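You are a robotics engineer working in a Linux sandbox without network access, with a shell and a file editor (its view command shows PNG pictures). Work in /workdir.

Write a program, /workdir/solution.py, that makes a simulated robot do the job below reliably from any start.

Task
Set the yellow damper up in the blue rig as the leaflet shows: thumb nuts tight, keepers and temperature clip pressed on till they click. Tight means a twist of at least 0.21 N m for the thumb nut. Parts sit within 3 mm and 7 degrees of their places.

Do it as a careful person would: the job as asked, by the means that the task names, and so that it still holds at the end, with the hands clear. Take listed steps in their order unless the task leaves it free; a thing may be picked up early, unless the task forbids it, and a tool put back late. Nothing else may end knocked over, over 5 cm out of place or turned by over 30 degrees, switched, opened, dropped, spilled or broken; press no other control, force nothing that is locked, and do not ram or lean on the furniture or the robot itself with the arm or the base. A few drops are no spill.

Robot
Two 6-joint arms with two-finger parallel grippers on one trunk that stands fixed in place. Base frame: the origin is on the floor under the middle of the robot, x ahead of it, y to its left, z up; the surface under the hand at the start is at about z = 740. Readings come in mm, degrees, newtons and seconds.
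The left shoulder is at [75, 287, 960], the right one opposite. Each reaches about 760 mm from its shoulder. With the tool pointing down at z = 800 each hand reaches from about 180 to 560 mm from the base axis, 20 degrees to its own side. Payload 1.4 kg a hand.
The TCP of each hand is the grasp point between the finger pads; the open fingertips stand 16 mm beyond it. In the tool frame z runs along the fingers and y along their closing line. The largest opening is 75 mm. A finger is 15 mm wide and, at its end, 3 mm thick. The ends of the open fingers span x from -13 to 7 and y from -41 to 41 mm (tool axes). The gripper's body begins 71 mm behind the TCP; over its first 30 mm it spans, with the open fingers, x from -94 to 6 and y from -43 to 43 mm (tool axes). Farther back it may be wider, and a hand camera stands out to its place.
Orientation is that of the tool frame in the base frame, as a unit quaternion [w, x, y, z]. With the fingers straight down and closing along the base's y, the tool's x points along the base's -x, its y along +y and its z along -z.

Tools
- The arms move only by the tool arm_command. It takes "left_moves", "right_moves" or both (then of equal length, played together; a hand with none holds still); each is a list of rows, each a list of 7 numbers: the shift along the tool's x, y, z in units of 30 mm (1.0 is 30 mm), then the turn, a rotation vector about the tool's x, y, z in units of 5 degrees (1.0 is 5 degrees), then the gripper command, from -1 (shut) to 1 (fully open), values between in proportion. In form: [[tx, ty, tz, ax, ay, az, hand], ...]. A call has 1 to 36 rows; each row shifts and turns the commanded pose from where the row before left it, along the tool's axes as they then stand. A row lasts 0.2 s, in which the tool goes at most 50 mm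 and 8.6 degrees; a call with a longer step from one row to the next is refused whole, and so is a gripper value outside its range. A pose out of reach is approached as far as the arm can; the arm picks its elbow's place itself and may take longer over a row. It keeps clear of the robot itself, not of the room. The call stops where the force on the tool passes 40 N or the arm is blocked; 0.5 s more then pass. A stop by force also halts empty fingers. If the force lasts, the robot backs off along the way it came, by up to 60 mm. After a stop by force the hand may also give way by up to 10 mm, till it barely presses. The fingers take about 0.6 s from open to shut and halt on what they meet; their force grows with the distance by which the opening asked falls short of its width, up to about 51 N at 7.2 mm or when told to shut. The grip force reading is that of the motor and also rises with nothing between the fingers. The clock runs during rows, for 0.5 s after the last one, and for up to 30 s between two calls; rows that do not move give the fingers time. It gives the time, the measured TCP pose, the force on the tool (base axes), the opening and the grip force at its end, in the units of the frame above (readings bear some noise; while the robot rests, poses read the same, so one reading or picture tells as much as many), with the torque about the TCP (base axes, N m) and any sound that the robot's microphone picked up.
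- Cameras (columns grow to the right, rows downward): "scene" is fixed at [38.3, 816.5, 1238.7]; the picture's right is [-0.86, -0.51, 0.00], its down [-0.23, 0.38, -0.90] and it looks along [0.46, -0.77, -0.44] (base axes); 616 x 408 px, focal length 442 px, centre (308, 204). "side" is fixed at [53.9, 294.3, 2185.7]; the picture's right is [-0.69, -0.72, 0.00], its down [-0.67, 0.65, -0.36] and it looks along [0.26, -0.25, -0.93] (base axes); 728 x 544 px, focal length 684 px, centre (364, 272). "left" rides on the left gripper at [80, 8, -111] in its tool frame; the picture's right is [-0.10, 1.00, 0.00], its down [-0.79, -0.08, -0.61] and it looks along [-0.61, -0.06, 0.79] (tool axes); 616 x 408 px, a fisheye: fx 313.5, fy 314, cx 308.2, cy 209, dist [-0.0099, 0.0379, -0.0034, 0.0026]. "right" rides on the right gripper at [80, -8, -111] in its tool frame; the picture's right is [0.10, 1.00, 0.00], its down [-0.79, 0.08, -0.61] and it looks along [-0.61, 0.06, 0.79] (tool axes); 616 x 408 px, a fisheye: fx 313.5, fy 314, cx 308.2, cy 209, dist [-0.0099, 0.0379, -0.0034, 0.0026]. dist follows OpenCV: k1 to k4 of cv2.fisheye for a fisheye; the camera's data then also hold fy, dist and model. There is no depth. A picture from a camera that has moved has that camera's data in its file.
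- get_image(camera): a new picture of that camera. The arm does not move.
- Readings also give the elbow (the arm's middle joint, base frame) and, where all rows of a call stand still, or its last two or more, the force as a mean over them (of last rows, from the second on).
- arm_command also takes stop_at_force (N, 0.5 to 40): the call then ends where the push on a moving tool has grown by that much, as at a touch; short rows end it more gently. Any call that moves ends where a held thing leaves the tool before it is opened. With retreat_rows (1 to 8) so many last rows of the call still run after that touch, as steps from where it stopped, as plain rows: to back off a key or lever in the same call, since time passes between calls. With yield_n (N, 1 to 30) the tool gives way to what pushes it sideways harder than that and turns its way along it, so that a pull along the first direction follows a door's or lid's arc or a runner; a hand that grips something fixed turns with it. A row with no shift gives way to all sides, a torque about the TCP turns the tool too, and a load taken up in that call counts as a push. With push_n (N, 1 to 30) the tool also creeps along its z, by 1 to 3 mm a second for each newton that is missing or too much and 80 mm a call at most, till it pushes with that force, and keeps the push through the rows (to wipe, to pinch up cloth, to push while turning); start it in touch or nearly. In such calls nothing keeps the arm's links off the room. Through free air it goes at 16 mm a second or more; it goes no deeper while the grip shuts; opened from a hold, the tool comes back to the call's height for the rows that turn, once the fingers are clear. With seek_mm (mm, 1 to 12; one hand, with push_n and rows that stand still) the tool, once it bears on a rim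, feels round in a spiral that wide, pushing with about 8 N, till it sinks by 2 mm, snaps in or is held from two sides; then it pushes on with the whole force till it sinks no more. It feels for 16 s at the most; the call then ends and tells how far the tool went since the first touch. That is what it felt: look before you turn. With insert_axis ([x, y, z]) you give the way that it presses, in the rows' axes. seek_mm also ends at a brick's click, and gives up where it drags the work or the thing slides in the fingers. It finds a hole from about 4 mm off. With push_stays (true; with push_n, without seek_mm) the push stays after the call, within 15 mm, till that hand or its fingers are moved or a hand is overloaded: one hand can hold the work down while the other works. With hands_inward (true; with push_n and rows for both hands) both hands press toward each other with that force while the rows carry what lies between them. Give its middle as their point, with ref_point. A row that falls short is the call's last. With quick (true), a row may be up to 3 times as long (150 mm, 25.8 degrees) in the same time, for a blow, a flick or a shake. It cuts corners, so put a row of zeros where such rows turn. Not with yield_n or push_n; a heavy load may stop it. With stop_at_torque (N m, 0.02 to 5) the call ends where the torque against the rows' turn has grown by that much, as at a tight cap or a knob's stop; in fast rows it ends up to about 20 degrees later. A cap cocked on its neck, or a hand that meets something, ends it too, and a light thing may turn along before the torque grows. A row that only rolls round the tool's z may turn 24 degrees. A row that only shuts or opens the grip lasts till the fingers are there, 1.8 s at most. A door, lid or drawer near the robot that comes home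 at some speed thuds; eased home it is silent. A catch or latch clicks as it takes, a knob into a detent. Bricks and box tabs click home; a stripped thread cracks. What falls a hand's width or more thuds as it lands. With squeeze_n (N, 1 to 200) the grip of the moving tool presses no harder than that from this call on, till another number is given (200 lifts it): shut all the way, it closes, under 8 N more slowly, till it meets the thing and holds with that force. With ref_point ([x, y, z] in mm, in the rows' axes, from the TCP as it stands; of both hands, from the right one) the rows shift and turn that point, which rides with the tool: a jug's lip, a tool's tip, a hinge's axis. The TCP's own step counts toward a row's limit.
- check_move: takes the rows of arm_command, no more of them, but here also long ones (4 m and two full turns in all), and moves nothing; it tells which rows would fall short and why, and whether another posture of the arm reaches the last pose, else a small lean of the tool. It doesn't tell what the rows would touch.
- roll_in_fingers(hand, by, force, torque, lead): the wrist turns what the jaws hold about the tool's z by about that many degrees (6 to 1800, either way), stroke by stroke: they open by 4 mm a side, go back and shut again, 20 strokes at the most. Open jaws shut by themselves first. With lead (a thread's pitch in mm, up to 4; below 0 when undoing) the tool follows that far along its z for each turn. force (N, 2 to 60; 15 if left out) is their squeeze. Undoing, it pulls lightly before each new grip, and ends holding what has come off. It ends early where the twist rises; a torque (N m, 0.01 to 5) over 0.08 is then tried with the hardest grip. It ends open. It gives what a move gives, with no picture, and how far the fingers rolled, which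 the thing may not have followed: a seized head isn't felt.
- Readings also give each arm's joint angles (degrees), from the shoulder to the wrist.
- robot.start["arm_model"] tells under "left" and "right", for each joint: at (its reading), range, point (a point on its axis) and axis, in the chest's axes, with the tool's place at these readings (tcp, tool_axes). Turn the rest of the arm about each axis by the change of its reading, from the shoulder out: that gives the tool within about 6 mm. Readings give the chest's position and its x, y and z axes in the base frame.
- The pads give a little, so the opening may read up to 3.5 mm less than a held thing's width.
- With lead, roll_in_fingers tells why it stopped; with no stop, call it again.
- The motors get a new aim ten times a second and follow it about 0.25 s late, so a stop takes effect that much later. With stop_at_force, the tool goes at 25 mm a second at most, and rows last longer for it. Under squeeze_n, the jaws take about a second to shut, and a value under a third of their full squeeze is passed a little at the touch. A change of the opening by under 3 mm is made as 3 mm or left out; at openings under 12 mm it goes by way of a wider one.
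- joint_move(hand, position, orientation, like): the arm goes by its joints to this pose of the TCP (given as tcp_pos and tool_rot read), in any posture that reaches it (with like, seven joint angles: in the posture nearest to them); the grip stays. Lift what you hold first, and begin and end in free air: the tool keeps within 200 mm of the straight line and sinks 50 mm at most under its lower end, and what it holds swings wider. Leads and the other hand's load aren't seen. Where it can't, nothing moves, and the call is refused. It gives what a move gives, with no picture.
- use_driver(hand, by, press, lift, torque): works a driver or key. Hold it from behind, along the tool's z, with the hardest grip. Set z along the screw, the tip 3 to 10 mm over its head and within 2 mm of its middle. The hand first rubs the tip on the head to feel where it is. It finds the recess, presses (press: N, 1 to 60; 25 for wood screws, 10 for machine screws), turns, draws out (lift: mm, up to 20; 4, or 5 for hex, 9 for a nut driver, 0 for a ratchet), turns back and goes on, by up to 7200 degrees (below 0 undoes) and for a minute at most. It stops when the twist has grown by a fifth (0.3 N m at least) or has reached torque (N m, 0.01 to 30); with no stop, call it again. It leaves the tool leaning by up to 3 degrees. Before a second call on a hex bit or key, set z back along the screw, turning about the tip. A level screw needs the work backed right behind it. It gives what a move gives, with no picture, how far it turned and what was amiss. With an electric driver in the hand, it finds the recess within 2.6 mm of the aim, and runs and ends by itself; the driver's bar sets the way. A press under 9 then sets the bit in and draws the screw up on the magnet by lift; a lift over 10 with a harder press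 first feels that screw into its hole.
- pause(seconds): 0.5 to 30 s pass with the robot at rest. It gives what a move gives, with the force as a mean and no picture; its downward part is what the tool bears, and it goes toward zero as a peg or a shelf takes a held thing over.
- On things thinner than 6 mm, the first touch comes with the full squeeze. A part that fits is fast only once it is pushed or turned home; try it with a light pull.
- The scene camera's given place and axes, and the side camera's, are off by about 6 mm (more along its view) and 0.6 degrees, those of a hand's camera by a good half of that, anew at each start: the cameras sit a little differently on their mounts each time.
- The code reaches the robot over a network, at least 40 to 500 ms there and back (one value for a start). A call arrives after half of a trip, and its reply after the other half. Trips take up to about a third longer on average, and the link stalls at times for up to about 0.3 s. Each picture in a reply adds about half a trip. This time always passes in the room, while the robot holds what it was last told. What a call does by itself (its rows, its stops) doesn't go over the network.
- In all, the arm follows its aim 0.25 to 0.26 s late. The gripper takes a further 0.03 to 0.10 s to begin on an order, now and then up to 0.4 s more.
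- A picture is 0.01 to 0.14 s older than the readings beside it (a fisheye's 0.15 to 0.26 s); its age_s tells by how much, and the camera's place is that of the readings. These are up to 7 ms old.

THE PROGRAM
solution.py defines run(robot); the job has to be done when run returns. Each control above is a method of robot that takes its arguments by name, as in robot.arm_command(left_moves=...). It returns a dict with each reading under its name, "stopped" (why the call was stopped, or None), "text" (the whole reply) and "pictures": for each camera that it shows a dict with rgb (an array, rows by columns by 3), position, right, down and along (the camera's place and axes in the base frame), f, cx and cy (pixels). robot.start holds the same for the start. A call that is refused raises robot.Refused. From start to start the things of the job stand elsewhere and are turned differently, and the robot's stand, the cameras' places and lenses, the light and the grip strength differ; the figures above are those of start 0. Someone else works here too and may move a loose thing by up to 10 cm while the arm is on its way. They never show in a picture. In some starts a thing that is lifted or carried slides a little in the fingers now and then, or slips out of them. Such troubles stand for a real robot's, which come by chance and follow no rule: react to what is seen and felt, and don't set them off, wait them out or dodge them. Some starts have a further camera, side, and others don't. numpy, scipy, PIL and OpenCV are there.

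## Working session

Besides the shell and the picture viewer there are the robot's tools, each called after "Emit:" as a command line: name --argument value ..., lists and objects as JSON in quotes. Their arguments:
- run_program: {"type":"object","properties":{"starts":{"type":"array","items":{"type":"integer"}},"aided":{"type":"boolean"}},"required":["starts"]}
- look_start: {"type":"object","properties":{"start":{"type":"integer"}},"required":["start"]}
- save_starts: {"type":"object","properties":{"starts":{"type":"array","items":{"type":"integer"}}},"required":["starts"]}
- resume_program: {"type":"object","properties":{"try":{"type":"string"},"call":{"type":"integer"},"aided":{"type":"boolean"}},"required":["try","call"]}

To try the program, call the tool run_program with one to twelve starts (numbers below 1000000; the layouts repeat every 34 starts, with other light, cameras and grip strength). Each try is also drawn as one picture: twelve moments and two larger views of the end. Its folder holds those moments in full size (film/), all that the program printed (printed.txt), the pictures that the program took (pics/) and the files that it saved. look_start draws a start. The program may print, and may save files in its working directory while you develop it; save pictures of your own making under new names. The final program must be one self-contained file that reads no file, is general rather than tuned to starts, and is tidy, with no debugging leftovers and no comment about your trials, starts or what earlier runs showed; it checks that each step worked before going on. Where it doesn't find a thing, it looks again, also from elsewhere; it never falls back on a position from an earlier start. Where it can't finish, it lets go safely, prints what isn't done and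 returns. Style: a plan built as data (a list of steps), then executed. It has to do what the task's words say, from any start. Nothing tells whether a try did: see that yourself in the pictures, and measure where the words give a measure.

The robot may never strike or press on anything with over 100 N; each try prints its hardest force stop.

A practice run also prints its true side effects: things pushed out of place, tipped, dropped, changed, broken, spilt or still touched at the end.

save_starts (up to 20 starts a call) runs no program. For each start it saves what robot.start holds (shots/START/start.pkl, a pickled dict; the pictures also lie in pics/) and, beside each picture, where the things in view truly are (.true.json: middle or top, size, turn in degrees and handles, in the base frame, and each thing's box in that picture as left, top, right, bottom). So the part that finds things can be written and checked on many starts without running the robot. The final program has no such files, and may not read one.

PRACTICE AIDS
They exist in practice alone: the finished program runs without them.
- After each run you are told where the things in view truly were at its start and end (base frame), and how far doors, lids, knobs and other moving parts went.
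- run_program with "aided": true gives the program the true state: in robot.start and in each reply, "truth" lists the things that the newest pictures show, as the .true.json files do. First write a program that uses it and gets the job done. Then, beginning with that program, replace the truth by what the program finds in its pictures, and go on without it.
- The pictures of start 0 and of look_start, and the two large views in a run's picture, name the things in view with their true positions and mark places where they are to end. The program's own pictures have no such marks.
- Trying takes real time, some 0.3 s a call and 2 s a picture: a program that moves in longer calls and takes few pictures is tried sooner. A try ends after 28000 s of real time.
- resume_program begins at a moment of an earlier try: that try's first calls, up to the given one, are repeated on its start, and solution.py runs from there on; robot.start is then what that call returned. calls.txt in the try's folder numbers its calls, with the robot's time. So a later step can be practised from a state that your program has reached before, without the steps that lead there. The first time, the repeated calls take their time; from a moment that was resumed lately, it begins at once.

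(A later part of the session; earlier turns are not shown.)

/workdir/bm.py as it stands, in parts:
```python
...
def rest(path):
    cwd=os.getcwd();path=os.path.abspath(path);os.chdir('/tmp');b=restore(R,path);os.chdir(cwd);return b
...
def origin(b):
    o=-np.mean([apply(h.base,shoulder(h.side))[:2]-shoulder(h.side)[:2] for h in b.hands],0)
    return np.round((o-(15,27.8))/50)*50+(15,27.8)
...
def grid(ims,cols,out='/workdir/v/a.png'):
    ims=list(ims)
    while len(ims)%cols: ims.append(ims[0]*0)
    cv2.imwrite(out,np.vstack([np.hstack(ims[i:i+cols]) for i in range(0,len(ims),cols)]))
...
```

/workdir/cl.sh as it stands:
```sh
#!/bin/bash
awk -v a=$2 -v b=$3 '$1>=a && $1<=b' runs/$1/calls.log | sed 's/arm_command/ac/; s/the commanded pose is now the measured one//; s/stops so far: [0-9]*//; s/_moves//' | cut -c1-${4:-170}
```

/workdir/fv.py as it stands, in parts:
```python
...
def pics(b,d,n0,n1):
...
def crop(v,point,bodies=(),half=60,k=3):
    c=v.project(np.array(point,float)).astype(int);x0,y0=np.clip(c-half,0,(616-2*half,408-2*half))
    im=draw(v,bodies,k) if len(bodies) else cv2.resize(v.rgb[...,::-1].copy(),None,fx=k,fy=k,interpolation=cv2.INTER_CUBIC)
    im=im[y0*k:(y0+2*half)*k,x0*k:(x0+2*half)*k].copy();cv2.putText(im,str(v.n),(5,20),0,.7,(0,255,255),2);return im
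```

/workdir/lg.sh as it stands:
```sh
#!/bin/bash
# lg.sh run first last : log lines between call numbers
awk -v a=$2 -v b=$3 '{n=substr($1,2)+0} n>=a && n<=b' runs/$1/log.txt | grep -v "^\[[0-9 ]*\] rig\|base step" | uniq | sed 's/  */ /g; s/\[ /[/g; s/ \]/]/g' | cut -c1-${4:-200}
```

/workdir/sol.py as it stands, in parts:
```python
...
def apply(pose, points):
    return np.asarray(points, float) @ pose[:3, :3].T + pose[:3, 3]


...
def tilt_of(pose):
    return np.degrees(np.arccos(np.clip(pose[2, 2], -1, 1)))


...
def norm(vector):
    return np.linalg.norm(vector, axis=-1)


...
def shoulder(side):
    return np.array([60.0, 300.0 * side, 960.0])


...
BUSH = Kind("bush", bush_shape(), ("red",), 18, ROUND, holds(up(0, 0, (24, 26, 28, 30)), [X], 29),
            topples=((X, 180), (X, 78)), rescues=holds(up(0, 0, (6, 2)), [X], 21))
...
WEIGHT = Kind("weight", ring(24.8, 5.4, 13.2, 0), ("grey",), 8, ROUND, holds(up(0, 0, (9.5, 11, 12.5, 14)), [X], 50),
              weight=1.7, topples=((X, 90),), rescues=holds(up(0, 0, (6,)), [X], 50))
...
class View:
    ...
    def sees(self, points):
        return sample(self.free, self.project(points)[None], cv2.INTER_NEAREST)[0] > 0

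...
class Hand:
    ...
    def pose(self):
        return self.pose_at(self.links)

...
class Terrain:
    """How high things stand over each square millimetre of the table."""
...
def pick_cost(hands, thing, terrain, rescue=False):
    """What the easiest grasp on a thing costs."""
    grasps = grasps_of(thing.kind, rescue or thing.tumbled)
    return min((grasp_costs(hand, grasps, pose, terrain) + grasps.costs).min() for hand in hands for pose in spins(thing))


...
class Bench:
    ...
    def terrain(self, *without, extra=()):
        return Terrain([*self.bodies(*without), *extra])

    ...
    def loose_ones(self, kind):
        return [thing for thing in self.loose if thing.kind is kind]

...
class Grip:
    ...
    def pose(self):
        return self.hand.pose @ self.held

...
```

```bash
cd /workdir; grep -n "again\|SETBACK\|closer\|made out" runs/047_start107/log.txt | head -12 | cut -c1-330; echo; grep -n "again\|SETBACK\|closer\|made out" runs/047_start111/log.txt | head -12 | cut -c1-330; echo; grep -n "again\|SETBACK\|closer\|made out" runs/047_start108/log.txt | head -14 | cut -c1-330
```

```text
25:[128 268] SETBACK forced drop
30:[160 324] closer [-137.92 -282.56   13.19] 0.00 3
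34:[160 324] made out []
35:[234 461] again crosshead [] [([371.0, -306.0, 782.0], -74.0, 17, [740.0, 824.0])]
36:[310 613] SETBACK it is nowhere to be seen
37:[386 768] SETBACK it is nowhere to be seen
42:[476 957] closer [-138.27 -283.29   13.19] 0.00 3
46:[476 957] made out []
47:[476 957] SETBACK it is nowhere to be seen
48:[550 1098] SETBACK it is nowhere to be seen
53:[640 1295] closer [-138.55 -283.12   13.19] 0.00 3
57:[640 1295] made out []

57:[209 420] SETBACK forced drop
60:[242 482] closer [ -52.83 -251.54    7.05] 0.00 3
64:[242 482] made out []
67:[330 637] closer [ -53.32 -251.17   14.65] 90.00 3
71:[330 637] made out []
72:[330 637] again spacer [] [([464.0, 174.0, 786.0], -153.0, 0, [780.0, 792.0]), ([411.0, -223.0, 754.0], -76.0, 43, [738.0, 771.0])]
74:[418 798] closer [ -52.07 -254.37   14.65] 90.00 3
79:[418 798] made out [(array([ -54.61, -251.32,   14.65]), 90, 0.24)]
80:[418 798] SETBACK it is nowhere to be seen
82:[506 967] closer [ -55.35 -250.81    7.05] 0.00 3
86:[506 967] made out []
87:[506 967] SETBACK it is nowhere to be seen

10:[94 201] SETBACK it isn't where it was
14:[110 223] again load cell [(array([119.47, 449.3 ,  12.84]), 0)] [([685.0, 577.0, 775.0], 87.0, 0, [740.0, 811.0])]
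168:[487 911] SETBACK forced drop
175:[527 981] closer [ 67.64 193.56   2.04] 0.00 3
179:[527 981] made out []
185:[604 1114] closer [  38.53 -115.19   16.04] 0.00 0
186:[616 1143] closer [ 13.01 302.35  10.04] 0.00 3
190:[616 1143] made out []
191:[616 1143] closer [ 38.2  -69.27  16.04] 0.00 0
192:[616 1143] closer [ 38.12 -42.6   16.04] 0.00 0
193:[616 1143] again washer [(array([ 13.86, 298.93,  21.04]), 0)] [([635.0, 317.0, 749.0], -76.0, 151, [738.0, 760.0]), ([579.0, 426.0, 760.0], -78.0, 0, [759.0, 762.0])]
222:[769 1417] closer [ 38.36 206.2   16.04] 0.00 3
226:[769 1417] made out []
227:[769 1417] SETBACK it is nowhere to be seen
```

```bash
cd /workdir && cat > t_v.py <<'E'
from fv import *
ims=[]
for d,c,n0,n1,P in (('047_start107',1,128,234,(371,-306,782)),('047_start111',3,209,330,(411,-223,754)),('047_start108',7,487,616,(635,317,749))):
    b=rest('runs/%s/c%d.pkl'%(d,c));o=np.r_[origin(b),740];P=np.array(P)-o
    V=[v for v in pics(b,d,n0,n1) if v.sees(P[None])[0]];V.sort(key=lambda v:norm(v.pose[:3,3]-P));print(d,P,len(V))
    ims+=[crop(v,P,(),75 if c==1 else 50,2 if c==1 else 3) for v in V[:4]]
grid(ims,4)
E
python t_v.py
```

```text
047_start107 [-144.  -283.8   42. ] 9
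047_start111 [ -54.  -250.8   14. ] 10
047_start108 [ 70.  189.2   9. ] 17
```

View /workdir/v/a.png

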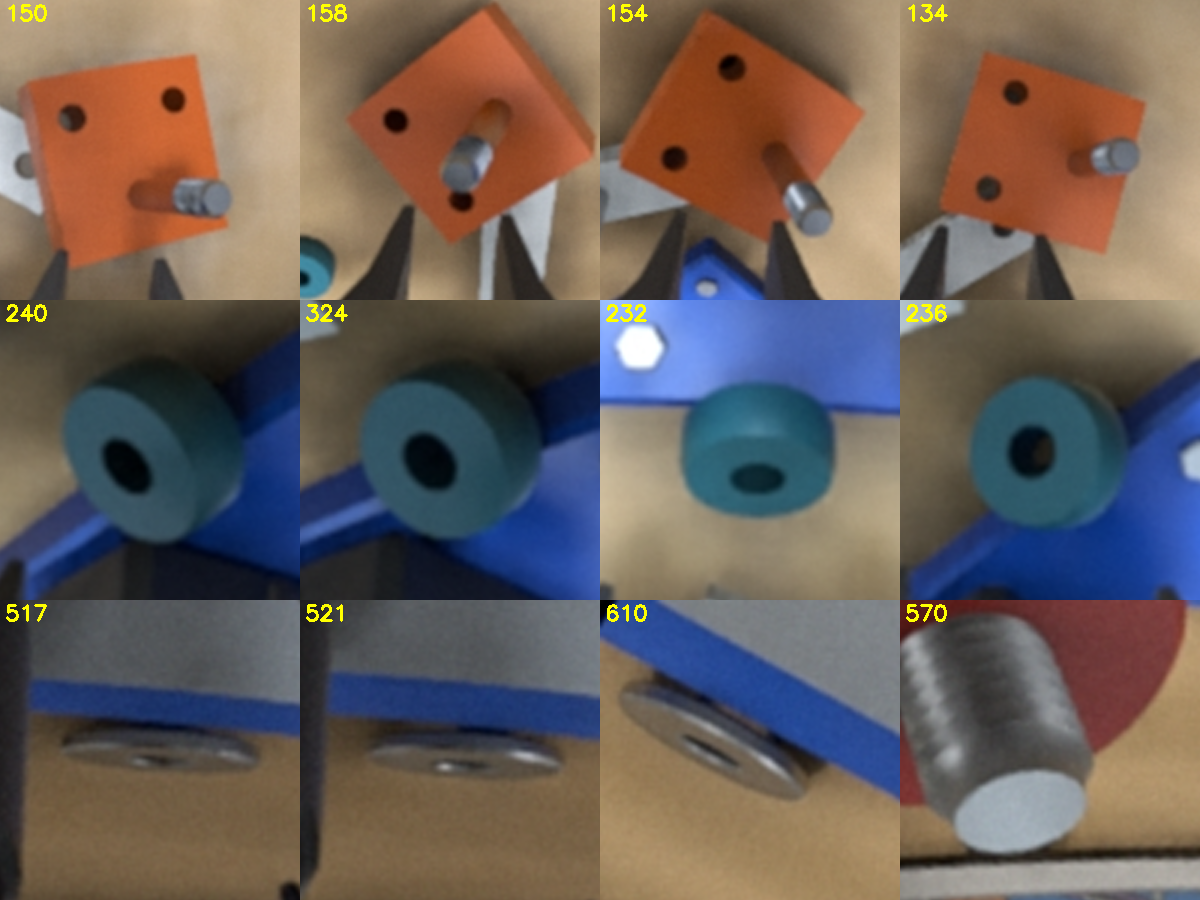

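```bash
cd /workdir && grep -n "again\|SETBACK\|closer\|made out\|aside\|==" runs/047_start110/log.txt | sed -n 6,40p | cut -c1-250; echo; grep -n "again\|SETBACK\|closer\|made out\|aside\|==\|shut" runs/047_start104/log.txt | sed -n 34,100p | cut -c1-250
```

```text
76:[258 529] == damper on both pins left 6.70 36 True 0.00 pitch -5.00 at [ 0. 25. 15.] [-236.67  127.16    0.  ]
102:[303 609] == bush in the eye on the load cell pin left 4.05 29 True 0.00 pitch 25.00 at [ 0.  0. 26.] [ 85.21 276.98  -0.  ]
130:[359 720] == bush in the eye on the crosshead pin left 5.10 29 True 0.00 pitch 35.00 at [ 0.  0. 24.] [ 92.12 -83.79  -0.  ]
133:[375 747] SETBACK forced drop
146:[419 853] closer [ 120.09 -116.97   13.23] 78.00 3
153:[419 853] made out [(array([ 118.99, -117.12,   13.23]), 78, 0.45), (array([ 130.43, -119.3 ,   13.23]), 78, 0.23), (array([ 114.97, -112.65,   13.23]), 78, 0.22)]
154:[419 853] again bush [(array([ 118.99, -117.12,   13.23]), 78)] [([514.0, 274.0, 806.0], 59.0, 0, [793.0, 820.0]), ([631.0, 11.0, 753.0], -14.0, 77, [735.0, 771.0])]
155:[419 853] SETBACK no hand could take it
159:[451 959] closer [ 119.8  -115.86   13.23] 78.00 3
168:[451 959] made out [(array([ 118.88, -116.96,   13.23]), 78, 0.5), (array([ 133.39, -116.65,   13.23]), 78, 0.35), (array([ 123.42, -116.57,   10.22]), 180, 0.26), (array([ 120.41, -119.57,   14.23]), 90, 0.3), (array([ 114.34, -115.75,   16.88])
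169:[451 959] again bush [(array([ 118.88, -116.96,   13.23]), 78)] [([514.0, 274.0, 806.0], 59.0, 0, [793.0, 820.0]), ([631.0, 11.0, 753.0], -14.0, 77, [735.0, 771.0])]
170:[451 959] SETBACK no hand could take it
175:[483 1068] closer [ 119.34 -117.23   13.23] 78.00 3
181:[483 1068] made out [(array([ 133.41, -117.46,   13.23]), 78, 0.29), (array([ 127.7 , -116.7 ,   13.23]), 78, 0.26)]
188:[572 1251] closer [ 119.37 -116.6    13.23] 78.00 3
198:[572 1251] made out [(array([ 118.87, -116.82,   13.23]), 78, 0.49), (array([ 132.88, -117.61,   13.23]), 78, 0.36), (array([ 123.46, -117.17,   10.22]), 180, 0.28), (array([ 123.97, -119.91,   13.23]), 78, 0.24), (array([ 123.5 , -117.17,   10.2
199:[572 1251] again bush [(array([ 118.87, -116.82,   13.23]), 78)] [([514.0, 274.0, 806.0], 59.0, 0, [793.0, 820.0]), ([631.0, 11.0, 753.0], -14.0, 77, [735.0, 771.0])]
200:[572 1251] SETBACK no hand could take it
203:[604 1353] closer [ 119.93 -116.34   13.23] 78.00 3
211:[604 1353] made out [(array([ 118.78, -116.98,   13.23]), 78, 0.49), (array([ 132.9 , -116.72,   13.23]), 78, 0.36), (array([ 123.22, -116.78,   10.22]), 180, 0.26), (array([ 114.13, -115.82,   16.88]), 0, 0.26)]
212:[604 1353] again bush [(array([ 118.78, -116.98,   13.23]), 78)] [([514.0, 274.0, 806.0], 59.0, 0, [793.0, 820.0]), ([631.0, 11.0, 753.0], -14.0, 77, [735.0, 771.0])]
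213:[604 1353] SETBACK no hand could take it
217:[636 1461] closer [ 120.07 -116.84   13.23] 78.00 3
227:[636 1461] made out [(array([ 118.88, -116.81,   13.23]), 78, 0.48), (array([ 133.24, -117.58,   13.23]), 78, 0.33), (array([ 123.74, -117.7 ,   10.22]), 180, 0.26), (array([ 124.18, -120.04,   13.23]), 78, 0.24), (array([ 123.69, -117.75,   10.2
228:[636 1461] again bush [(array([ 118.88, -116.81,   13.23]), 78)] [([514.0, 274.0, 806.0], 59.0, 0, [793.0, 820.0]), ([631.0, 11.0, 753.0], -14.0, 77, [735.0, 771.0])]
229:[636 1461] SETBACK no hand could take it
234:[668 1566] closer [ 119.73 -116.51   13.23] 78.00 3
242:[668 1566] made out [(array([ 118.84, -116.89,   13.23]), 78, 0.49), (array([ 133.29, -117.72,   13.23]), 78, 0.35), (array([ 123.41, -116.62,   10.22]), 180, 0.27), (array([ 121.68, -120.67,   13.23]), 78, 0.23)]
243:[668 1566] again bush [(array([ 118.84, -116.89,   13.23]), 78)] [([514.0, 274.0, 806.0], 59.0, 0, [793.0, 820.0]), ([631.0, 11.0, 753.0], -14.0, 77, [735.0, 771.0])]
244:[668 1566] SETBACK no hand could take it
247:[700 1673] closer [ 119.47 -116.65   13.23] 78.00 3
256:[700 1673] made out [(array([ 118.9 , -116.96,   13.23]), 78, 0.52), (array([ 133.14, -116.48,   13.23]), 78, 0.35), (array([ 123.7 , -116.81,   10.22]), 180, 0.28), (array([ 124.94, -120.65,   13.23]), 78, 0.24), (array([ 114.45, -115.95,   16.8
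257:[700 1673] again bush [(array([ 118.9 , -116.96,   13.23]), 78)] [([514.0, 274.0, 806.0], 59.0, 0, [793.0, 820.0]), ([631.0, 11.0, 753.0], -14.0, 77, [735.0, 771.0])]
258:[700 1673] SETBACK no hand could take it
265:[732 1782] closer [ 119.33 -116.74   13.23] 78.00 3

233:[592 1060] == washer on the crosshead pin left 10.74 32 True 0.00 pitch 40.00 at [0. 0. 6.] [-122.    295.59   19.  ]
235:[606 1090] shut 29.90 32 [ 0.86 -0.66 -0.22 -0.01  0.13  0.25]
250:[635 1131] == thumb nut tight on the load cell pin left 4.01 30 True 105.00 pitch 20.00 at [ 0.   0.  11.5] [-161.46  459.2     0.  ]
252:[646 1151] shut 29.20 30 [-0.16  0.08 -0.13 -0.32  0.23  0.12]
285:[770 1398] == thumb nut tight on the crosshead pin right 7.56 30 True 90.00 pitch 40.00 at [ 0.  -0.  11.5] [-215.52 -209.75    0.  ]
287:[780 1422] shut 28.80 30 [-0.47  0.56 -1.16  0.27 -0.16  0.04]
288:[783 1428] SETBACK stopped in row 8 (right hand): the held thing left the tool; the commanded pose is now the measured one
299:[815 1476] closer [-118.45 -170.98    7.96] 0.00 3
308:[815 1476] made out [(array([-118.83, -171.24,    7.96]), 0, 0.51), (array([-117.34, -169.79,   12.78]), 51, 0.23), (array([-119.63, -170.4 ,    9.29]), 38, 0.33), (array([-119.79, -167.01,   12.78]), 51, 0.23), (array([-117.82, -165.92,   14.8 ]
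309:[815 1476] again thumb nut [(array([-118.83, -171.24,    7.96]), 0)] [([563.0, 225.0, 831.0], -32.0, 0, [823.0, 839.0]), ([446.0, -93.0, 748.0], 157.0, 0, [740.0, 756.0])]
310:[815 1476] == thumb nut tight on the crosshead pin right 7.47 30 True 90.00 pitch 40.00 at [ 0.  -0.  11.5] [-118.83 -171.24   -0.  ]
312:[824 1494] shut 28.50 30 [ 0.91  1.13  1.08  0.06 -0.22  0.01]
348:[967 1764] == sensor on its studs right 7.24 16 True 0.00 pitch 40.00 at [ 0.  5. 13.] [-137.77  -41.17   -0.  ]
350:[977 1780] shut 15.40 16 [ 0.64 -0.44 -1.    0.82  0.39 -0.15]
365:[1006 1825] == keeper on the left stud left 5.54 16 True 0.00 pitch 15.00 at [ 0.  0. 14.] [-222.91  414.79    0.  ]
367:[1017 1849] shut 14.70 16 [ 0.36  0.05 -0.3  -0.29 -0.26 -0.02]
368:[1021 1852] SETBACK forced drop
380:[1053 1902] closer [-148.45  315.99    7.78] 90.00 3
390:[1053 1902] made out [(array([-148.29,  316.09,    7.78]), 90, 0.52), (array([-153.05,  316.85,    7.78]), 90, 0.35), (array([-150.33,  318.43,    7.78]), 90, 0.32), (array([-151.04,  313.78,    7.78]), 90, 0.32), (array([-150.12,  313.97,    9.3
391:[1053 1902] again keeper [(array([-239.94, -342.26,    5.36]), 0), (array([-148.29,  316.09,    7.78]), 90)] [([415.0, 394.0, 748.0], -125.0, 94, [739.0, 757.0])]
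392:[1053 1902] == keeper on the left stud left 11.36 16 True 0.00 pitch 35.00 at [-0.  -0.  12.5] [-239.94 -342.26    0.  ]
394:[1068 1930] shut 14.30 16 [ 0.7  -1.18 -1.11  0.13 -0.15  0.04]
409:[1094 1970] == keeper on the right stud left 61.30 16 True 0.00 pitch 50.00 at [ 0.   4.5 12.5] [-142.95  315.53    7.78]
411:[1104 2016] shut 0.00 16 [ 2.29  1.05  2.09  0.55 -0.59  0.25]
412:[1105 2017] SETBACK the fingers didn't shut on it as they should
422:[1136 2071] closer [-36.24 207.21  21.78] 90.00 3
433:[1136 2071] made out [(array([-35.23, 203.85,  21.78]), 90, 0.35), (array([-30.94, 204.59,  21.78]), 90, 0.28), (array([-34.87, 204.53,  19.36]), 0, 0.3), (array([-34.91, 180.77,  19.36]), 0, 0.32), (array([-32.23, 207.65,  21.78]), 90, 0.23), (a
434:[1136 2071] again keeper [(array([-35.23, 203.85,  21.78]), 90)] [([464.0, 359.0, 748.0], -126.0, 90, [737.0, 759.0])]
435:[1136 2071] == keeper on the right stud left 40.16 16 False 0.00 pitch 30.00 at [0.  4.5 2. ] [-40.59 203.92  21.78]
437:[1145 2116] shut 0.00 16 [ 1.38  0.68  0.42  0.13 -0.28 -0.17]
438:[1146 2118] SETBACK the fingers didn't shut on it as they should
444:[1177 2172] closer [-35.83 186.26  19.36] 0.00 3
457:[1177 2172] made out [(array([-35.26, 166.24,  21.78]), 90, 0.27), (array([-35.2 , 162.14,  21.78]), 90, 0.26), (array([-35.21, 203.72,  21.78]), 90, 0.26), (array([-35.22, 164.94,  19.36]), 0, 0.3), (array([-35.33, 209.08,  19.36]), 0, 0.29), (a
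458:[1190 2202] closer [-35.89 214.67  23.34] 180.00 3
469:[1190 2202] made out [(array([-35.15, 204.01,  21.78]), 90, 0.35), (array([-30.83, 205.96,  21.78]), 90, 0.29), (array([-34.85, 204.93,  19.36]), 0, 0.31), (array([-32.19, 211.77,  21.78]), 90, 0.25), (array([-35.23, 202.22,  23.34]), 180, 0.25),
470:[1190 2202] again keeper [(array([-35.15, 204.01,  21.78]), 90)] [([464.0, 359.0, 748.0], -126.0, 90, [737.0, 759.0])]
471:[1190 2202] == keeper on the right stud left 44.17 16 False 0.00 pitch 30.00 at [0.  4.5 2. ] [-40.52 204.06  21.78]
473:[1202 2252] shut 0.00 16 [ 0.19  0.   -0.13 -0.11  0.44 -0.19]
474:[1203 2253] SETBACK the fingers didn't shut on it as they should
485:[1235 2310] closer [-36.   207.69  21.78] 90.00 3
495:[1235 2310] made out [(array([-35.17, 207.48,  21.78]), 90, 0.28), (array([-34.89, 201.59,  23.34]), 180, 0.27), (array([-34.65, 176.54,  19.36]), 0, 0.3), (array([-32.11, 204.41,  21.78]), 90, 0.23), (array([-30.88, 207.39,  21.78]), 90, 0.23), 
496:[1247 2335] closer [-34.86 171.8   19.36] 0.00 3
509:[1247 2335] made out [(array([-33.17, 162.96,  21.78]), 90, 0.36), (array([-34.6 , 162.95,  21.78]), 90, 0.32), (array([-32.71, 165.71,  21.78]), 90, 0.27), (array([-36.  , 161.26,  21.78]), 90, 0.24), (array([-32.09, 162.96,  23.34]), 180, 0.24)
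510:[1247 2335] again keeper [(array([-33.17, 162.96,  21.78]), 90)] [([464.0, 359.0, 748.0], -126.0, 90, [737.0, 759.0])]
511:[1247 2335] == keeper on the right stud left 35.84 16 False 0.00 pitch 55.00 at [ 0.   4.5 12.5] [-27.81 162.96  21.78]
514:[1264 2376] shut 0.00 16 [ 0.45  0.8   0.66  0.09 -0.11  0.14]
515:[1265 2377] SETBACK the fingers didn't shut on it as they should
523:[1296 2432] closer [-40.51 206.9   19.36] 0.00 3
535:[1296 2432] made out [(array([-32.38, 208.16,  21.78]), 90, 0.29), (array([-35.38, 204.92,  21.78]), 90, 0.27), (array([-35.43, 209.29,  21.78]), 90, 0.27), (array([-31.87, 177.27,  19.36]), 0, 0.28), (array([-31.88, 207.61,  21.78]), 90, 0.23), 
536:[1308 2453] closer [ 38.35 222.11  21.78] 90.00 3
541:[1308 2453] made out [(array([ 17.  , 192.  ,  19.36]), 0, 0.28)]
542:[1320 2475] closer [-39.   172.03  19.36] 0.00 3
550:[1320 2475] made out [(array([-35.1 , 167.34,  21.78]), 90, 0.0), (array([-36.22, 169.84,  21.78]), 90, 0.26), (array([-33.54, 164.08,  21.78]), 90, 0.0), (array([-36.21, 165.06,  21.78]), 90, 0.0)]
551:[1332 2497] closer [-49.92 292.41   5.36] 0.00 3
555:[1332 2497] made out []
563:[1420 2656] closer [-35.01 166.16  21.78] 90.00 3
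574:[1420 2656] made out [(array([-31.98, 163.99,  21.78]), 90, 0.0), (array([-36.22, 162.49,  21.78]), 90, 0.31), (array([-33.53, 164.12,  21.78]), 90, 0.29), (array([-36.21, 166.64,  21.78]), 90, 0.29), (array([-34.43, 163.37,  19.36]), 0, 0.28), (
575:[1432 2677] closer [-34.86 209.27  21.78] 90.00 3
587:[1432 2677] made out [(array([-34.44, 205.75,  21.78]), 90, 0.29), (array([-35.13, 203.02,  21.78]), 90, 0.28), (array([-35.28, 207.49,  21.78]), 90, 0.28), (array([-35.6 , 182.92,  19.36]), 0, 0.32), (array([-33.23, 208.16,  21.78]), 90, 0.25), 
588:[1444 2697] closer [-49.04 358.99   7.78] 90.00 3
592:[1444 2697] made out []
593:[1456 2712] closer [ 34.65 157.72  23.34] 180.00 3
600:[1456 2712] made out [(array([ 34.41, 142.5 ,  20.24]), 41, 0.0), (array([ 34.13, 161.93,  20.54]), 41, 0.0), (array([ 34.23, 125.93,  20.41]), 41, 0.0)]
601:[1456 2712] again keeper [] [([464.0, 359.0, 748.0], -126.0, 90, [737.0, 759.0])]
614:[1544 2865] closer [ 31.65 154.58  19.36] 0.00 3
618:[1544 2865] made out []
619:[1557 2886] closer [-35.02 208.71  21.78] 90.00 3
```

```bash
cd /workdir && grep -n "again\|SETBACK\|aside\|==\|shut\|pick look\|held\|dipped" runs/047_start104/log.txt | awk -F'[][ ]' '$2>1620' | cut -c1-220 | head -70; cat > t_v.py <<'E'
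from fv import *
ims=[]
d='047_start104';b=rest('runs/%s/c13.pkl'%d);o=np.r_[origin(b),740]
for n0,n1,P in ((1021,1053,(415,394,748)),(1094,1104,(415,394,748)),(1105,1136,(464,359,748)),(1105,1136,(530,281,760))):
    P=np.array(P)-o
    V=[v for v in pics(b,d,n0,n1) if v.sees(P[None])[0]];V.sort(key=lambda v:norm(v.pose[:3,3]-P));print(d,P,len(V))
    ims+=[crop(v,P,(),50,3) for v in (V*4)[:4]]
grid(ims,4)
E
python t_v.py
```

```text
677:[1683 3113] SETBACK it is nowhere to be seen
713:[1795 3319] == keeper on the right stud left 16.99 16 True 0.00 pitch 47.67 at [ 0.  0. 14.] [-35.4  172.63  12.66]
714:[1799 3328] pick look step [-0.28  0.12 -0.55 -0.   -0.    0.  ] sup 0.21 n 55 0.65
715:[1805 3346] pick look step [ 2.1   4.87  0.05 -0.    0.   -0.  ] sup 0.50 n 37 0.65
716:[1808 3350] shut 0.00 16 [ 0.41 -0.88  0.24 -0.14 -0.22  0.07]
717:[1809 3352] SETBACK the fingers didn't shut on it as they should
761:[1866 3462] again keeper [(array([ 14.5 , 190.85,  21.78]), 90)] [([464.0, 359.0, 748.0], -126.0, 90, [737.0, 759.0])]
762:[1866 3462] SETBACK no hand could take it
769:[1882 3516] again keeper [(array([-100.43,  281.87,    5.36]), 0)] [([464.0, 359.0, 748.0], -126.0, 90, [737.0, 759.0])]
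770:[1882 3516] == keeper on the right stud left 13.23 16 True 0.00 pitch 35.00 at [ 0. -0. 14.] [-100.43  281.87    0.  ]
771:[1886 3523] pick look step [-0.07  0.45  0.03  0.    0.   -0.  ] sup 0.29 n 89 0.00
772:[1892 3531] pick look step [-0.   -0.84 -0.06  0.   -0.    0.  ] sup 0.31 n 89 0.00
773:[1892 3531] SETBACK it isn't where it was
776:[1908 3552] again keeper [(array([-102.02,  281.48,    5.36]), 0)] [([464.0, 359.0, 748.0], -126.0, 90, [737.0, 759.0])]
777:[1908 3552] == keeper on the right stud left 13.91 16 True 0.00 pitch 20.00 at [-0.  0. 14.] [-102.02  281.48    0.  ]
778:[1912 3562] pick look step [1.46 0.03 0.67 0.   0.   0.  ] sup 0.47 n 89 0.00
779:[1915 3567] shut 14.50 16 [ 2.12 -0.2  -0.48  0.09 -0.51  0.11]
780:[1920 3576] held step [-0.22 -0.07 -0.37  0.03  0.17  0.  ] sup 0.47 n 50
782:[1923 3579] held step [-0.18 -0.13 -0.16 -0.02 -0.02  0.01] sup 0.42 n 49
785:[1926 3583] dipped 0.49 [-0.24  0.24  8.01  0.23  0.13  0.12] [ 0.8 -0.4  7.6]
786:[1929 3585] held step [-0.12 -0.03 -0.13 -0.02 -0.06  0.  ] sup 0.43 n 48
789:[1942 3604] dipped 0.36 [-0.11 -0.75  8.14  0.2   0.15 -2.74] [-5.8  4.2  4.9]
790:[1945 3606] held step [-0.28 -0.06 -0.47 -0.    0.02  0.01] sup 0.43 n 50
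793:[1948 3611] dipped 0.62 [ 1.17 -0.78  7.88  0.19 -0.12  0.28] [-4.9  3.7  4. ]
794:[1951 3613] held step [-0.08 -0.27 -0.12 -0.01  0.1   0.01] sup 0.47 n 48
797:[1960 3627] dipped 0.09 [ 0.47 -0.47  8.41 -0.47 -0.06 -0.43] [-4.8  3.5  5. ]
798:[1963 3629] held step [-0.35 -0.12 -0.51 -0.02  0.05  0.01] sup 0.48 n 49
801:[1975 3647] dipped 1.16 [ 3.59 -2.71  7.34 -0.24 -0.68 -0.58] [-1.   0.1  4.2]
802:[1978 3649] held step [-0.03 -0.26 -0.03  0.01  0.15  0.01] sup 0.47 n 48
805:[1985 3660] dipped 0.63 [ 0.15 -1.05  7.87 -0.29 -0.07  0.16] [-3.9  3.7  4.8]
806:[1988 3662] held step [-0.35 -0.08 -0.48 -0.03  0.01  0.  ] sup 0.45 n 50
809:[1999 3679] dipped 0.21 [-1.48  0.15  8.29  0.53  0.63  0.22] [-2.6  2.5  4.8]
810:[2002 3681] held step [-0.04 -0.01 -0.24  0.    0.03  0.  ] sup 0.41 n 48
813:[2010 3693] dipped 0.63 [ 2.65 -1.89  7.87 -0.49  0.23  0.22] [-5.8  4.7  3.7]
814:[2013 3695] held step [-0.38 -0.07 -0.44 -0.02  0.05  0.01] sup 0.42 n 50
817:[2017 3701] dipped 0.66 [-0.08 -0.37  7.84  0.61 -0.11  0.  ] [-1.3  1.8  5.4]
818:[2020 3703] held step [-0.04 -0.11 -0.17  0.    0.12  0.  ] sup 0.44 n 49
821:[2029 3717] dipped 0.93 [-3.79  2.4   7.57 -0.14  0.88 -0.57] [-5.3  4.5  4.5]
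822:[2032 3719] held step [-0.26 -0.13 -0.41 -0.05 -0.04  0.01] sup 0.46 n 49
825:[2049 3746] dipped 1.36 [ 2.15 -2.19  7.14  0.49 -0.12 -1.11] [-5.6  3.8  6.3]
826:[2052 3748] held step [ 0.18 -0.1   0.04 -0.01 -0.01  0.  ] sup 0.42 n 46
829:[2069 3774] dipped 0.77 [-1.79  1.37  7.73 -0.19  0.9  -0.91] [-5.6  3.8  6. ]
830:[2072 3776] held step [-0.07 -0.18 -0.24 -0.04 -0.02  0.01] sup 0.50 n 48
833:[2080 3788] dipped 0.52 [-0.01 -0.35  7.98  0.43 -0.31 -0.66] [-5.7  4.   4.7]
834:[2081 3789] SETBACK it wouldn't go on
836:[2087 3797] held step [ 0.19 -0.37  0.11 -0.15 -0.19  0.01] sup 0.63 n 46
839:[2095 3810] == temperature clip on the green band left 33.06 45.40 False 0.00 pitch 50.00 at [ 0.  2. 24.] [-112.45  139.65    9.8 ]
840:[2099 3821] pick look step [ 0.13  0.07 -1.61 -0.   -0.    0.04] sup 0.55 n 287 0.00
841:[2104 3830] shut 44.90 45.40 [ 1.06 -0.16  0.41  0.14 -0.46  0.17]
842:[2109 3839] held step [-0.69 -0.96 -0.03 -2.37  1.3   0.07] sup 0.64 n 210
844:[2116 3850] == temperature clip on the green band left 10.40 24.00 True 0.00 pitch 30.00 at [-0.  0. 44.] [-243.28  154.91   -0.  ]
845:[2120 3857] pick look step [ 0.71  0.49  0.4  -0.    0.    0.47] sup 0.67 n 316 0.00
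846:[2124 3863] shut 23.00 24.00 [-0.01  1.68 -0.18  0.19  0.11  0.3 ]
847:[2130 3875] held step [-0.05 -0.58 -0.37  0.13 -0.01  0.21] sup 0.68 n 271
850:[2133 3878] held step [ 0.01 -0.33 -0.24  0.51  0.09 -0.11] sup 0.64 n 269
854:[2143 3893] dipped 8.29 [-1.95  0.88  9.71  0.16  0.77 -0.15] [-4.4  0.8 -0.4]
855:[2146 3895] held step [ 0.02 -0.38 -0.25  0.66  0.22 -0.05] sup 0.62 n 269
868:[2162 3919] == saddle on its posts right 11.59 9.60 True 0.00 pitch 45.00 at [ 0.  0. 25.] [  78.5 -329.5   -0. ]
869:[2168 3937] pick look step [ 0.35  0.08 -0.27 -0.    0.    0.07] sup 0.59 n 337 0.00
870:[2179 3955] shut 8.70 9.60 [-0.36 -0.42 -0.88  0.04  0.27  0.02]
871:[2184 3963] held step [ 0.31  0.2   0.23  0.15 -0.02 -0.1 ] sup 0.51 n 273
873:[2188 3968] held step [ 0.21  0.22  0.24  0.15 -0.02 -0.01] sup 0.53 n 273
876:[2192 3974] dipped 0.66 [-0.41  0.65 20.84 -0.    0.11  0.  ] [-1.1 -2.8  3.9]
877:[2195 3976] held step [ 0.22  0.2   0.25  0.14 -0.   -0.01] sup 0.54 n 273
880:[2216 4008] dipped 0.43 [ 0.24  1.76 21.07 -0.01 -0.15  0.07] [-1.1 -2.   3.4]
881:[2219 4010] held step [ 0.34  0.19  0.24  0.21 -0.07 -0.02] sup 0.54 n 273
884:[2225 4019] dipped 0.28 [ 2.72  2.86 21.22 -0.   -0.2   0.09] [-3.9 -2.5  2.6]
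885:[2228 4021] held step [0.31 0.24 0.21 0.15 0.   0.03] sup 0.53 n 273
888:[2239 4038] dipped 9.60 [-1.11 -0.06 11.9  -0.08  0.82 -0.1 ] [-1.7 -0.2  0.4]
895:[2245 4045] == first weight on the saddle right 8.20 50 True 0.00 pitch 45.00 at [ 0.   0.  12.5] [-169.52 -482.38    0.  ]
047_start104 [-150.   316.2    8. ] 7
047_start104 [-150.   316.2    8. ] 1
047_start104 [-101.   281.2    8. ] 5
047_start104 [-35.  203.2  20. ] 5
```

View /workdir/v/a.png

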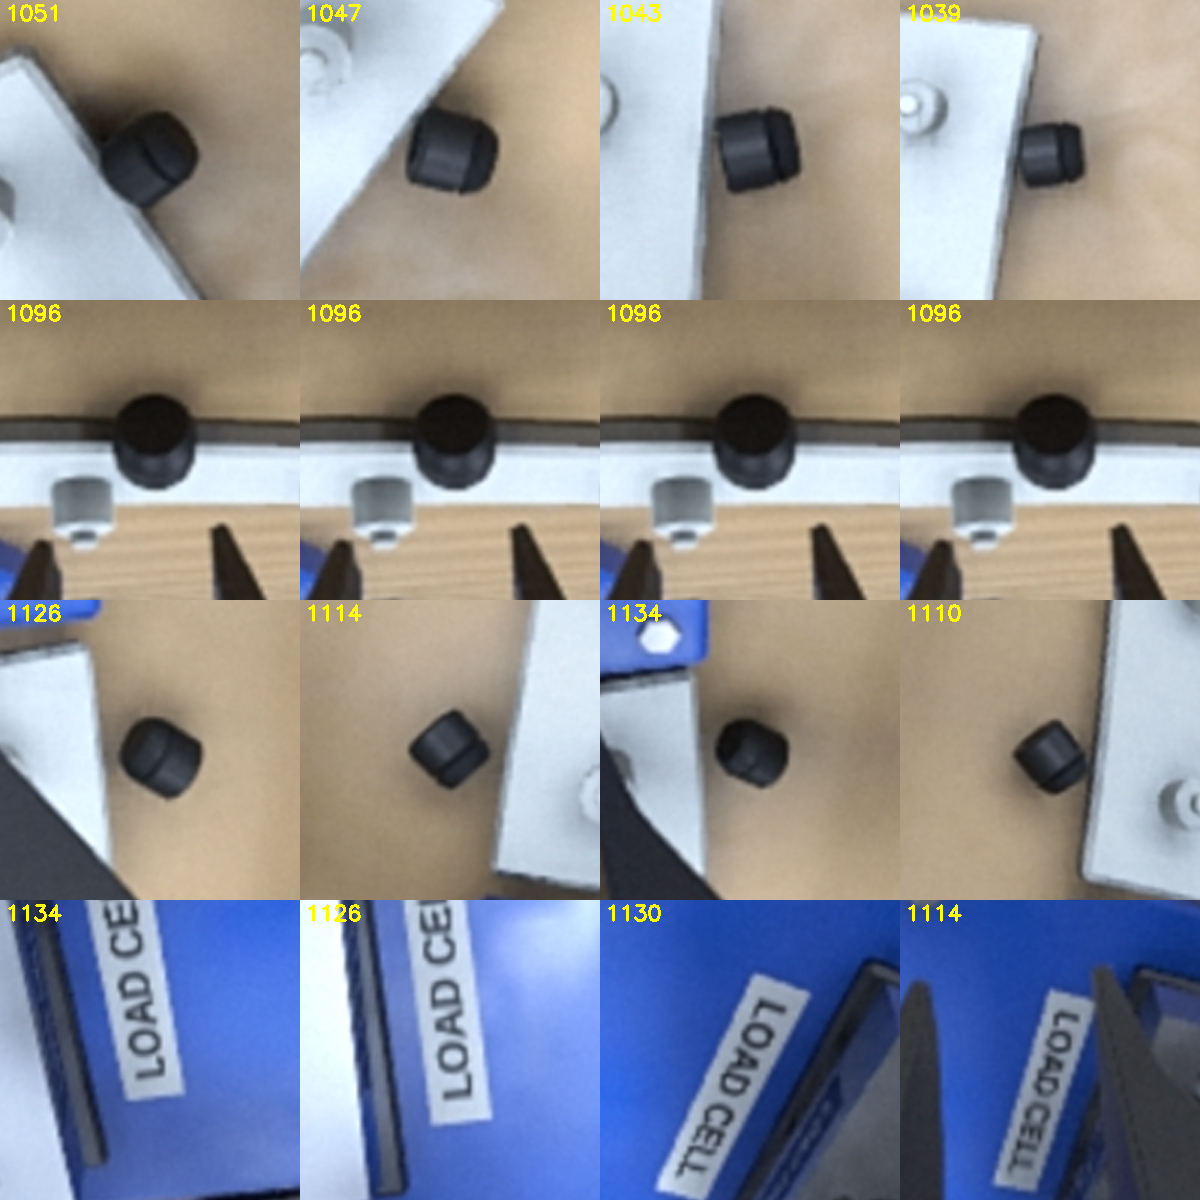

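```bash
cd /workdir && ./lg.sh 047_start104 2240 2330 230 | grep -v candidate | head -40; grep -n "aside" runs/04[67]_*/log.txt | cut -c1-150; python - <<'E'
from bm import *
for d,c,kind,P in (('047_start104',17,WEIGHT,None),('047_start110',7,BUSH,None)):
    b=rest('runs/%s/c%d.pkl'%(d,c));t=b.loose_ones(kind)[0];print(d,origin(b),t.pose[:3,3],tilt_of(t.pose),t.pose[:3,2],[apply(h.base,shoulder(h.side)) for h in b.hands])
    T=b.terrain(t);E=Terrain([])
    print(pick_cost(b.hands,t,T),pick_cost(b.hands,t,T,True),pick_cost(b.hands,t,E,True))
E
```

```text
[2240 4040] down [0.66 0. 2.78 -0.04 0.09 0.14] [0.8 -0.1 0.1]
[2245 4045] after step [0.48 -0.8 -0.07 0.17 0.13 0.06] sup 0.63 n 275 [0.63, 0.62, 0.24, 0.3, 0.3, 0.21, 0.19, 0.19, 0.18]
[2245 4045] there 0.63 0.09 0.96
[2245 4045] STEP 15 ok cpu 2.94 [([565.0, 104.0, 842.0], -90.0, 0, [820.0, 865.0])]
[2245 4045] checkpoint c16
[2245 4045] == first weight on the saddle right 8.20 50 True 0.00 pitch 45.00 at [0. 0. 12.5] [-169.52 -482.38 0.]
[2249 4056] pick look step [0.31 -0.19 0.33 0. 0. 0.] sup 0.03 n 241 0.00
[2255 4068] pick look step [-0.02 0.03 -0. -0. -0. 0.] sup 0.01 n 193 0.00
[2255 4068] SETBACK it isn't where it was
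[2271 4089] missing []
[2271 4089] again weight [(array([105.3 , -171.27, 7.52]), 0), (array([-221.21, -438.48, 7.52]), 0)] [([670.0, -93.0, 747.0], 126.0, 0, [740.0, 754.0]), ([343.0, -360.0, 747.0], 117.0, 0, [740.0, 754.0])]
[2271 4089] == first weight on the saddle right 8.79 50 True 0.00 pitch 45.00 at [0. 0. 12.5] [-221.21 -438.48 -0.]
[2275 4101] pick look step [-0.12 -0.69 -0.93 0. -0. -0.] sup 0.68 n 241 0.00
[2282 4112] shut 49.20 50 [-0.09 -0.15 -0.61 0.26 -0.24 0.04]
[2287 4122] held step [-0.36 -0.1 0.75 -0.19 0.24 0.] sup 0.65 n 167
[2292 4128] held step [-0.35 -0.08 0.74 -0.09 0.17 0.] sup 0.65 n 166
[2308 4153] over [-0.26 0.13 2.76 -0.41 -0.44 0.16] [-0.08 -0.08 -1.]
[2309 4154] dipped 10.42 [-1.36 -0.99 22.58 -1.26 0.31 0.26] [-1.7 -2. -1.2]
[2310 4157] down [0.3 2.1 1.47 0.11 -0.55 0.33] [0.3 0.3 -0.8]
[2315 4162] after step [-0.52 0.33 0.72 -0.21 0.32 -0.] sup 0.48 n 190 [0.48, 0.48, 0.14, 0.15, 0.31, 0.31, 0.07, 0.11, 0.14, 0.16, 0.13, 0.07]
[2315 4162] there 0.48 0.08 1.00
[2315 4162] STEP 16 ok cpu 7.49 [([670.0, -93.0, 747.0], 126.0, 0, [740.0, 754.0]), ([564.0, 105.0, 839.0], 107.0, 0, [832.0, 846.0])]
[2315 4162] checkpoint c17
[2315 4162] SETBACK no hand could take it
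runs/047_start104/log.txt:219:[538 972] aside weight [  88.39 -175.94   -0.  ] [-180. -140.    0.]
047_start104 [565.   77.8] [ 105.3  -171.27   -0.  ] 5.7905745997743736e-06 [-0. -0.  1.] [array([-495.86,  221.74,  215.46]), array([-504.28, -378.98,  217.07])]
inf inf 4.329587762383385
047_start110 [515.  127.8] [ 102.89 -118.16    9.72] 78.00000236308568 [0.98 0.07 0.21] [array([-452.83,  171.73,  216.59]), array([-449.04, -426.19,  214.63])]
inf inf 4.678965995401913
```

```bash
cd /workdir && ./lg.sh 047_start104 525 600 230 | grep -v candidate | head -30;  ./cl.sh 047_start104 538 560 190; sed -n 1,30p src/d_models.py
```

```text
[525 956] dipped 1.49 [-1.53 -0.61 9.51 -0.21 0.62 0.88] [-4.8 1.5 4.5]
[528 959] held step [-0.05 -1.17 -0.37 0.74 -0.02 0.01] sup 0.57 n 106
[531 964] over [0.8 -0.23 3.32 -0.41 -0.09 0.01] [-0.22 0.02 -1.]
[532 965] dipped 10.06 [-1.12 -0.45 0.94 -0.53 1.01 0.04] [-4.1 -0.5 -0.4]
[533 966] down [0.6 0.55 1.15 -0.23 0.22 0.04] [6. 0. -0.8]
[538 972] after step [0.43 0.13 -0.11 0.04 0.04 -0.] sup 0.61 n 109 [0.61, 0.58, 0.49, 0.43, 0.31]
[538 972] there 0.61 0.00 0.96
[538 972] STEP 7 ok cpu 3.16 [([565.0, 225.0, 821.0], -49.0, 0, [820.0, 823.0]), ([443.0, 373.0, 760.0], -114.0, 0, [759.0, 762.0])]
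[538 972] checkpoint c8
[538 972] aside weight [88.39 -175.94 -0.] [-180. -140. 0.]
[544 990] pick look step [0. 0. 0. 0. 0. 0.] sup 0.00 n 0 1.00
[550 999] pick look step [-0.02 -0.07 -0.07 0. -0. 0.] sup 0.84 n 138 0.37
[556 1008] shut 48.80 50 [0.22 -0.15 -0.09 -0.54 -0.15 -0.03]
[560 1011] SETBACK forced drop
[592 1060] closer [105.82 -171.24 7.52] 0.00 3
[592 1060] made out [(array([105.3 , -171.27, 7.52]), 0, 0.78)]
[592 1060] again weight [(array([-169.52, -482.38, 7.52]), 0), (array([105.3 , -171.27, 7.52]), 0)] [([670.0, -93.0, 747.0], 126.0, 0, [740.0, 754.0]), ([343.0, -360.0, 747.0], 117.0, 0, [740.0, 754.0])]
[592 1060] == washer on the crosshead pin left 10.74 32 True 0.00 pitch 40.00 at [0. 0. 6.] [-122. 295.59 19.]
[598 1077] pick look step [0.44 -0.55 -0.31 0. 0. 0.] sup 0.60 n 136 0.13
539 joint_move 974.8 left [564.7, 221.8, 870.7] F[-3.0, -1.1, 0.3] T[-0.02, 0.01, 0.0] w41.2 {} 
540 ac 980.5 left [178.6, 556.8, 957.3] F[1.4, 3.2, 0.6] T[-0.02, 0.0, 0.03] w41.2 {'left': 25} 
541 joint_move 981.2 right [175.3, -550.7, 960.3] F[0.7, -1.2, 0.7] T[-0.02, -0.02, 0.02] w38.4 {} 
542 ac 988.5 right [631.6, -87.5, 786.5] F[-2.5, -1.3, 1.5] T[-0.01, 0.04, 0.04] w60.3 {'right': 33} 
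543 pause 989.5 right [634.2, -86.6, 787.6] F[0.1, -0.5, 0.4] T[-0.03, 0.02, 0.02] w60.3 {'seconds': 0.5} 
545 joint_move 990.5 right [634.5, -86.7, 787.6] F[1.5, 0.5, 1.5] T[-0.03, 0.11, 0.03] w60.3 {} 
546 ac 994.0 right [605.1, -127.3, 849.4] F[5.0, 1.7, 0.2] T[0.0, -0.02, -0.01] w60.3 {'right': 14} 
547 pause 995.1 right [604.6, -127.4, 849.3] F[4.5, 1.9, 0.8] T[0.0, -0.04, -0.06] w60.3 {'seconds': 0.5} 
549 joint_move 995.9 right [604.6, -127.6, 849.3] F[4.7, 2.1, -0.2] T[-0.04, -0.01, -0.07] w60.3 {} 
550 ac 999.0 right [632.4, -95.4, 790.9] F[-0.2, 0.7, 1.0] T[0.03, 0.04, 0.03] w60.3 {'right': 12} 
551 ac 1000.8 right [641.2, -91.6, 776.8] F[-5.5, -2.3, 1.9] T[-0.03, 0.08, 0.02] w60.3 {'right': 6} 
552 ac 1002.4 right [645.3, -90.3, 763.9] F[-6.0, -2.8, 1.4] T[-0.01, 0.07, -0.03] w60.3 {'right': 5} 
553 ac 1003.9 right [647.4, -90.4, 764.3] F[-6.0, -3.3, 1.0] T[-0.02, 0.03, -0.03] w60.3 {'right': 5} 
554 ac 1005.5 right [647.6, -91.5, 764.4] F[-4.7, -1.3, 1.1] T[0.07, 0.02, 0.01] w60.3 {'right': 5} 
555 ac 1007.0 right [645.7, -93.3, 763.5] F[-2.1, -1.3, 1.4] T[0.05, -0.05, 0.0] w60.3 {'right': 5} 
556 ac 1008.2 right [645.6, -93.1, 763.5] F[-3.0, -1.3, 1.5] T[0.15, 0.02, 0.04] w48.8 {'right': 2} 
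557 ac 1010.2 right [643.8, -95.6, 787.5] F[-0.2, -0.4, -3.8] T[0.08, 0.0, -0.02] w48.8 {'right': 7} 
558 joint_move 1011.1 right [642.2, -96.1, 787.2] F[-0.3, -0.1, -3.7] T[0.04, -0.01, -0.01] w48.8 {} 
# ---------------------------------------------------------------- the rig and the hand

TABLE = 740.0
PLATE = np.array([[-88.0, 58.0], [-243.0, 247.4]])
PLATE_TOP = 14.0
FULL_OPENING = 75.0
FINGER_END = np.array([-1.0, 0.0, 9.5])  # the middle of the fingers' ends
FINGER_CORNERS = ((-7, 0, 17), (5, 0, 17))


def rig_shape():
    """The rig; x = 0 is the damper's axis and z = 0 the table."""
    rig = Shape(2.5).box(*PLATE, (2, 12), "top foot")
    rig.box(PLATE[0] + (2, -2), PLATE[1] + (2, -2), (0, PLATE_TOP), "")
    rig.box((-22.2, 22.2), (126.2, 230.4), (12, 18.4), "top")
    rig.box((-31.4, 31.4), (-150.2, -81.7), (12, 18.3), "top")
    rig.box((-75.3, -31), (-118.1, -97.7), (12, 18.3), "")
    rig.path([(-33, -118.1, 18.4), (-75.3, -118.1, 18.4), (-75.3, -97.7, 18.4), (-33, -97.7, 18.4)])
    rig.box((-28, 28), (-243, -163), (12, 61.5), "")
    rig.rectangle((-40.1, -27.6), (156.8, 217.3), 14.3).rectangle((-15.3, 15.3), (-233.1, -172.5), 62.4)
    rig.spacing = 1.2
    for x, y in itertools.product((-75.9, 46.3), (-230.9, 235.2)):
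        rig.circle((x, y, 16.6), 4.1)
    for dowel in ((0, 214), (0, 188), (17, -131), (-17, -131)):
        rig.cylinder(dowel, 3.9, (20, 41.6))
    for post in ((34, 27), (-34, 27)):
        rig.cylinder(post, 3.8, (18, 100.6), "top").cylinder(post, 8.1, (12, 18), "top")
    for stud in ((-66, 92), (-66, -108)):
        rig.cylinder(stud, 6.9, (12, 33), "top").cylinder(stud, 2.9, (33, 50.3))
    return rig
```

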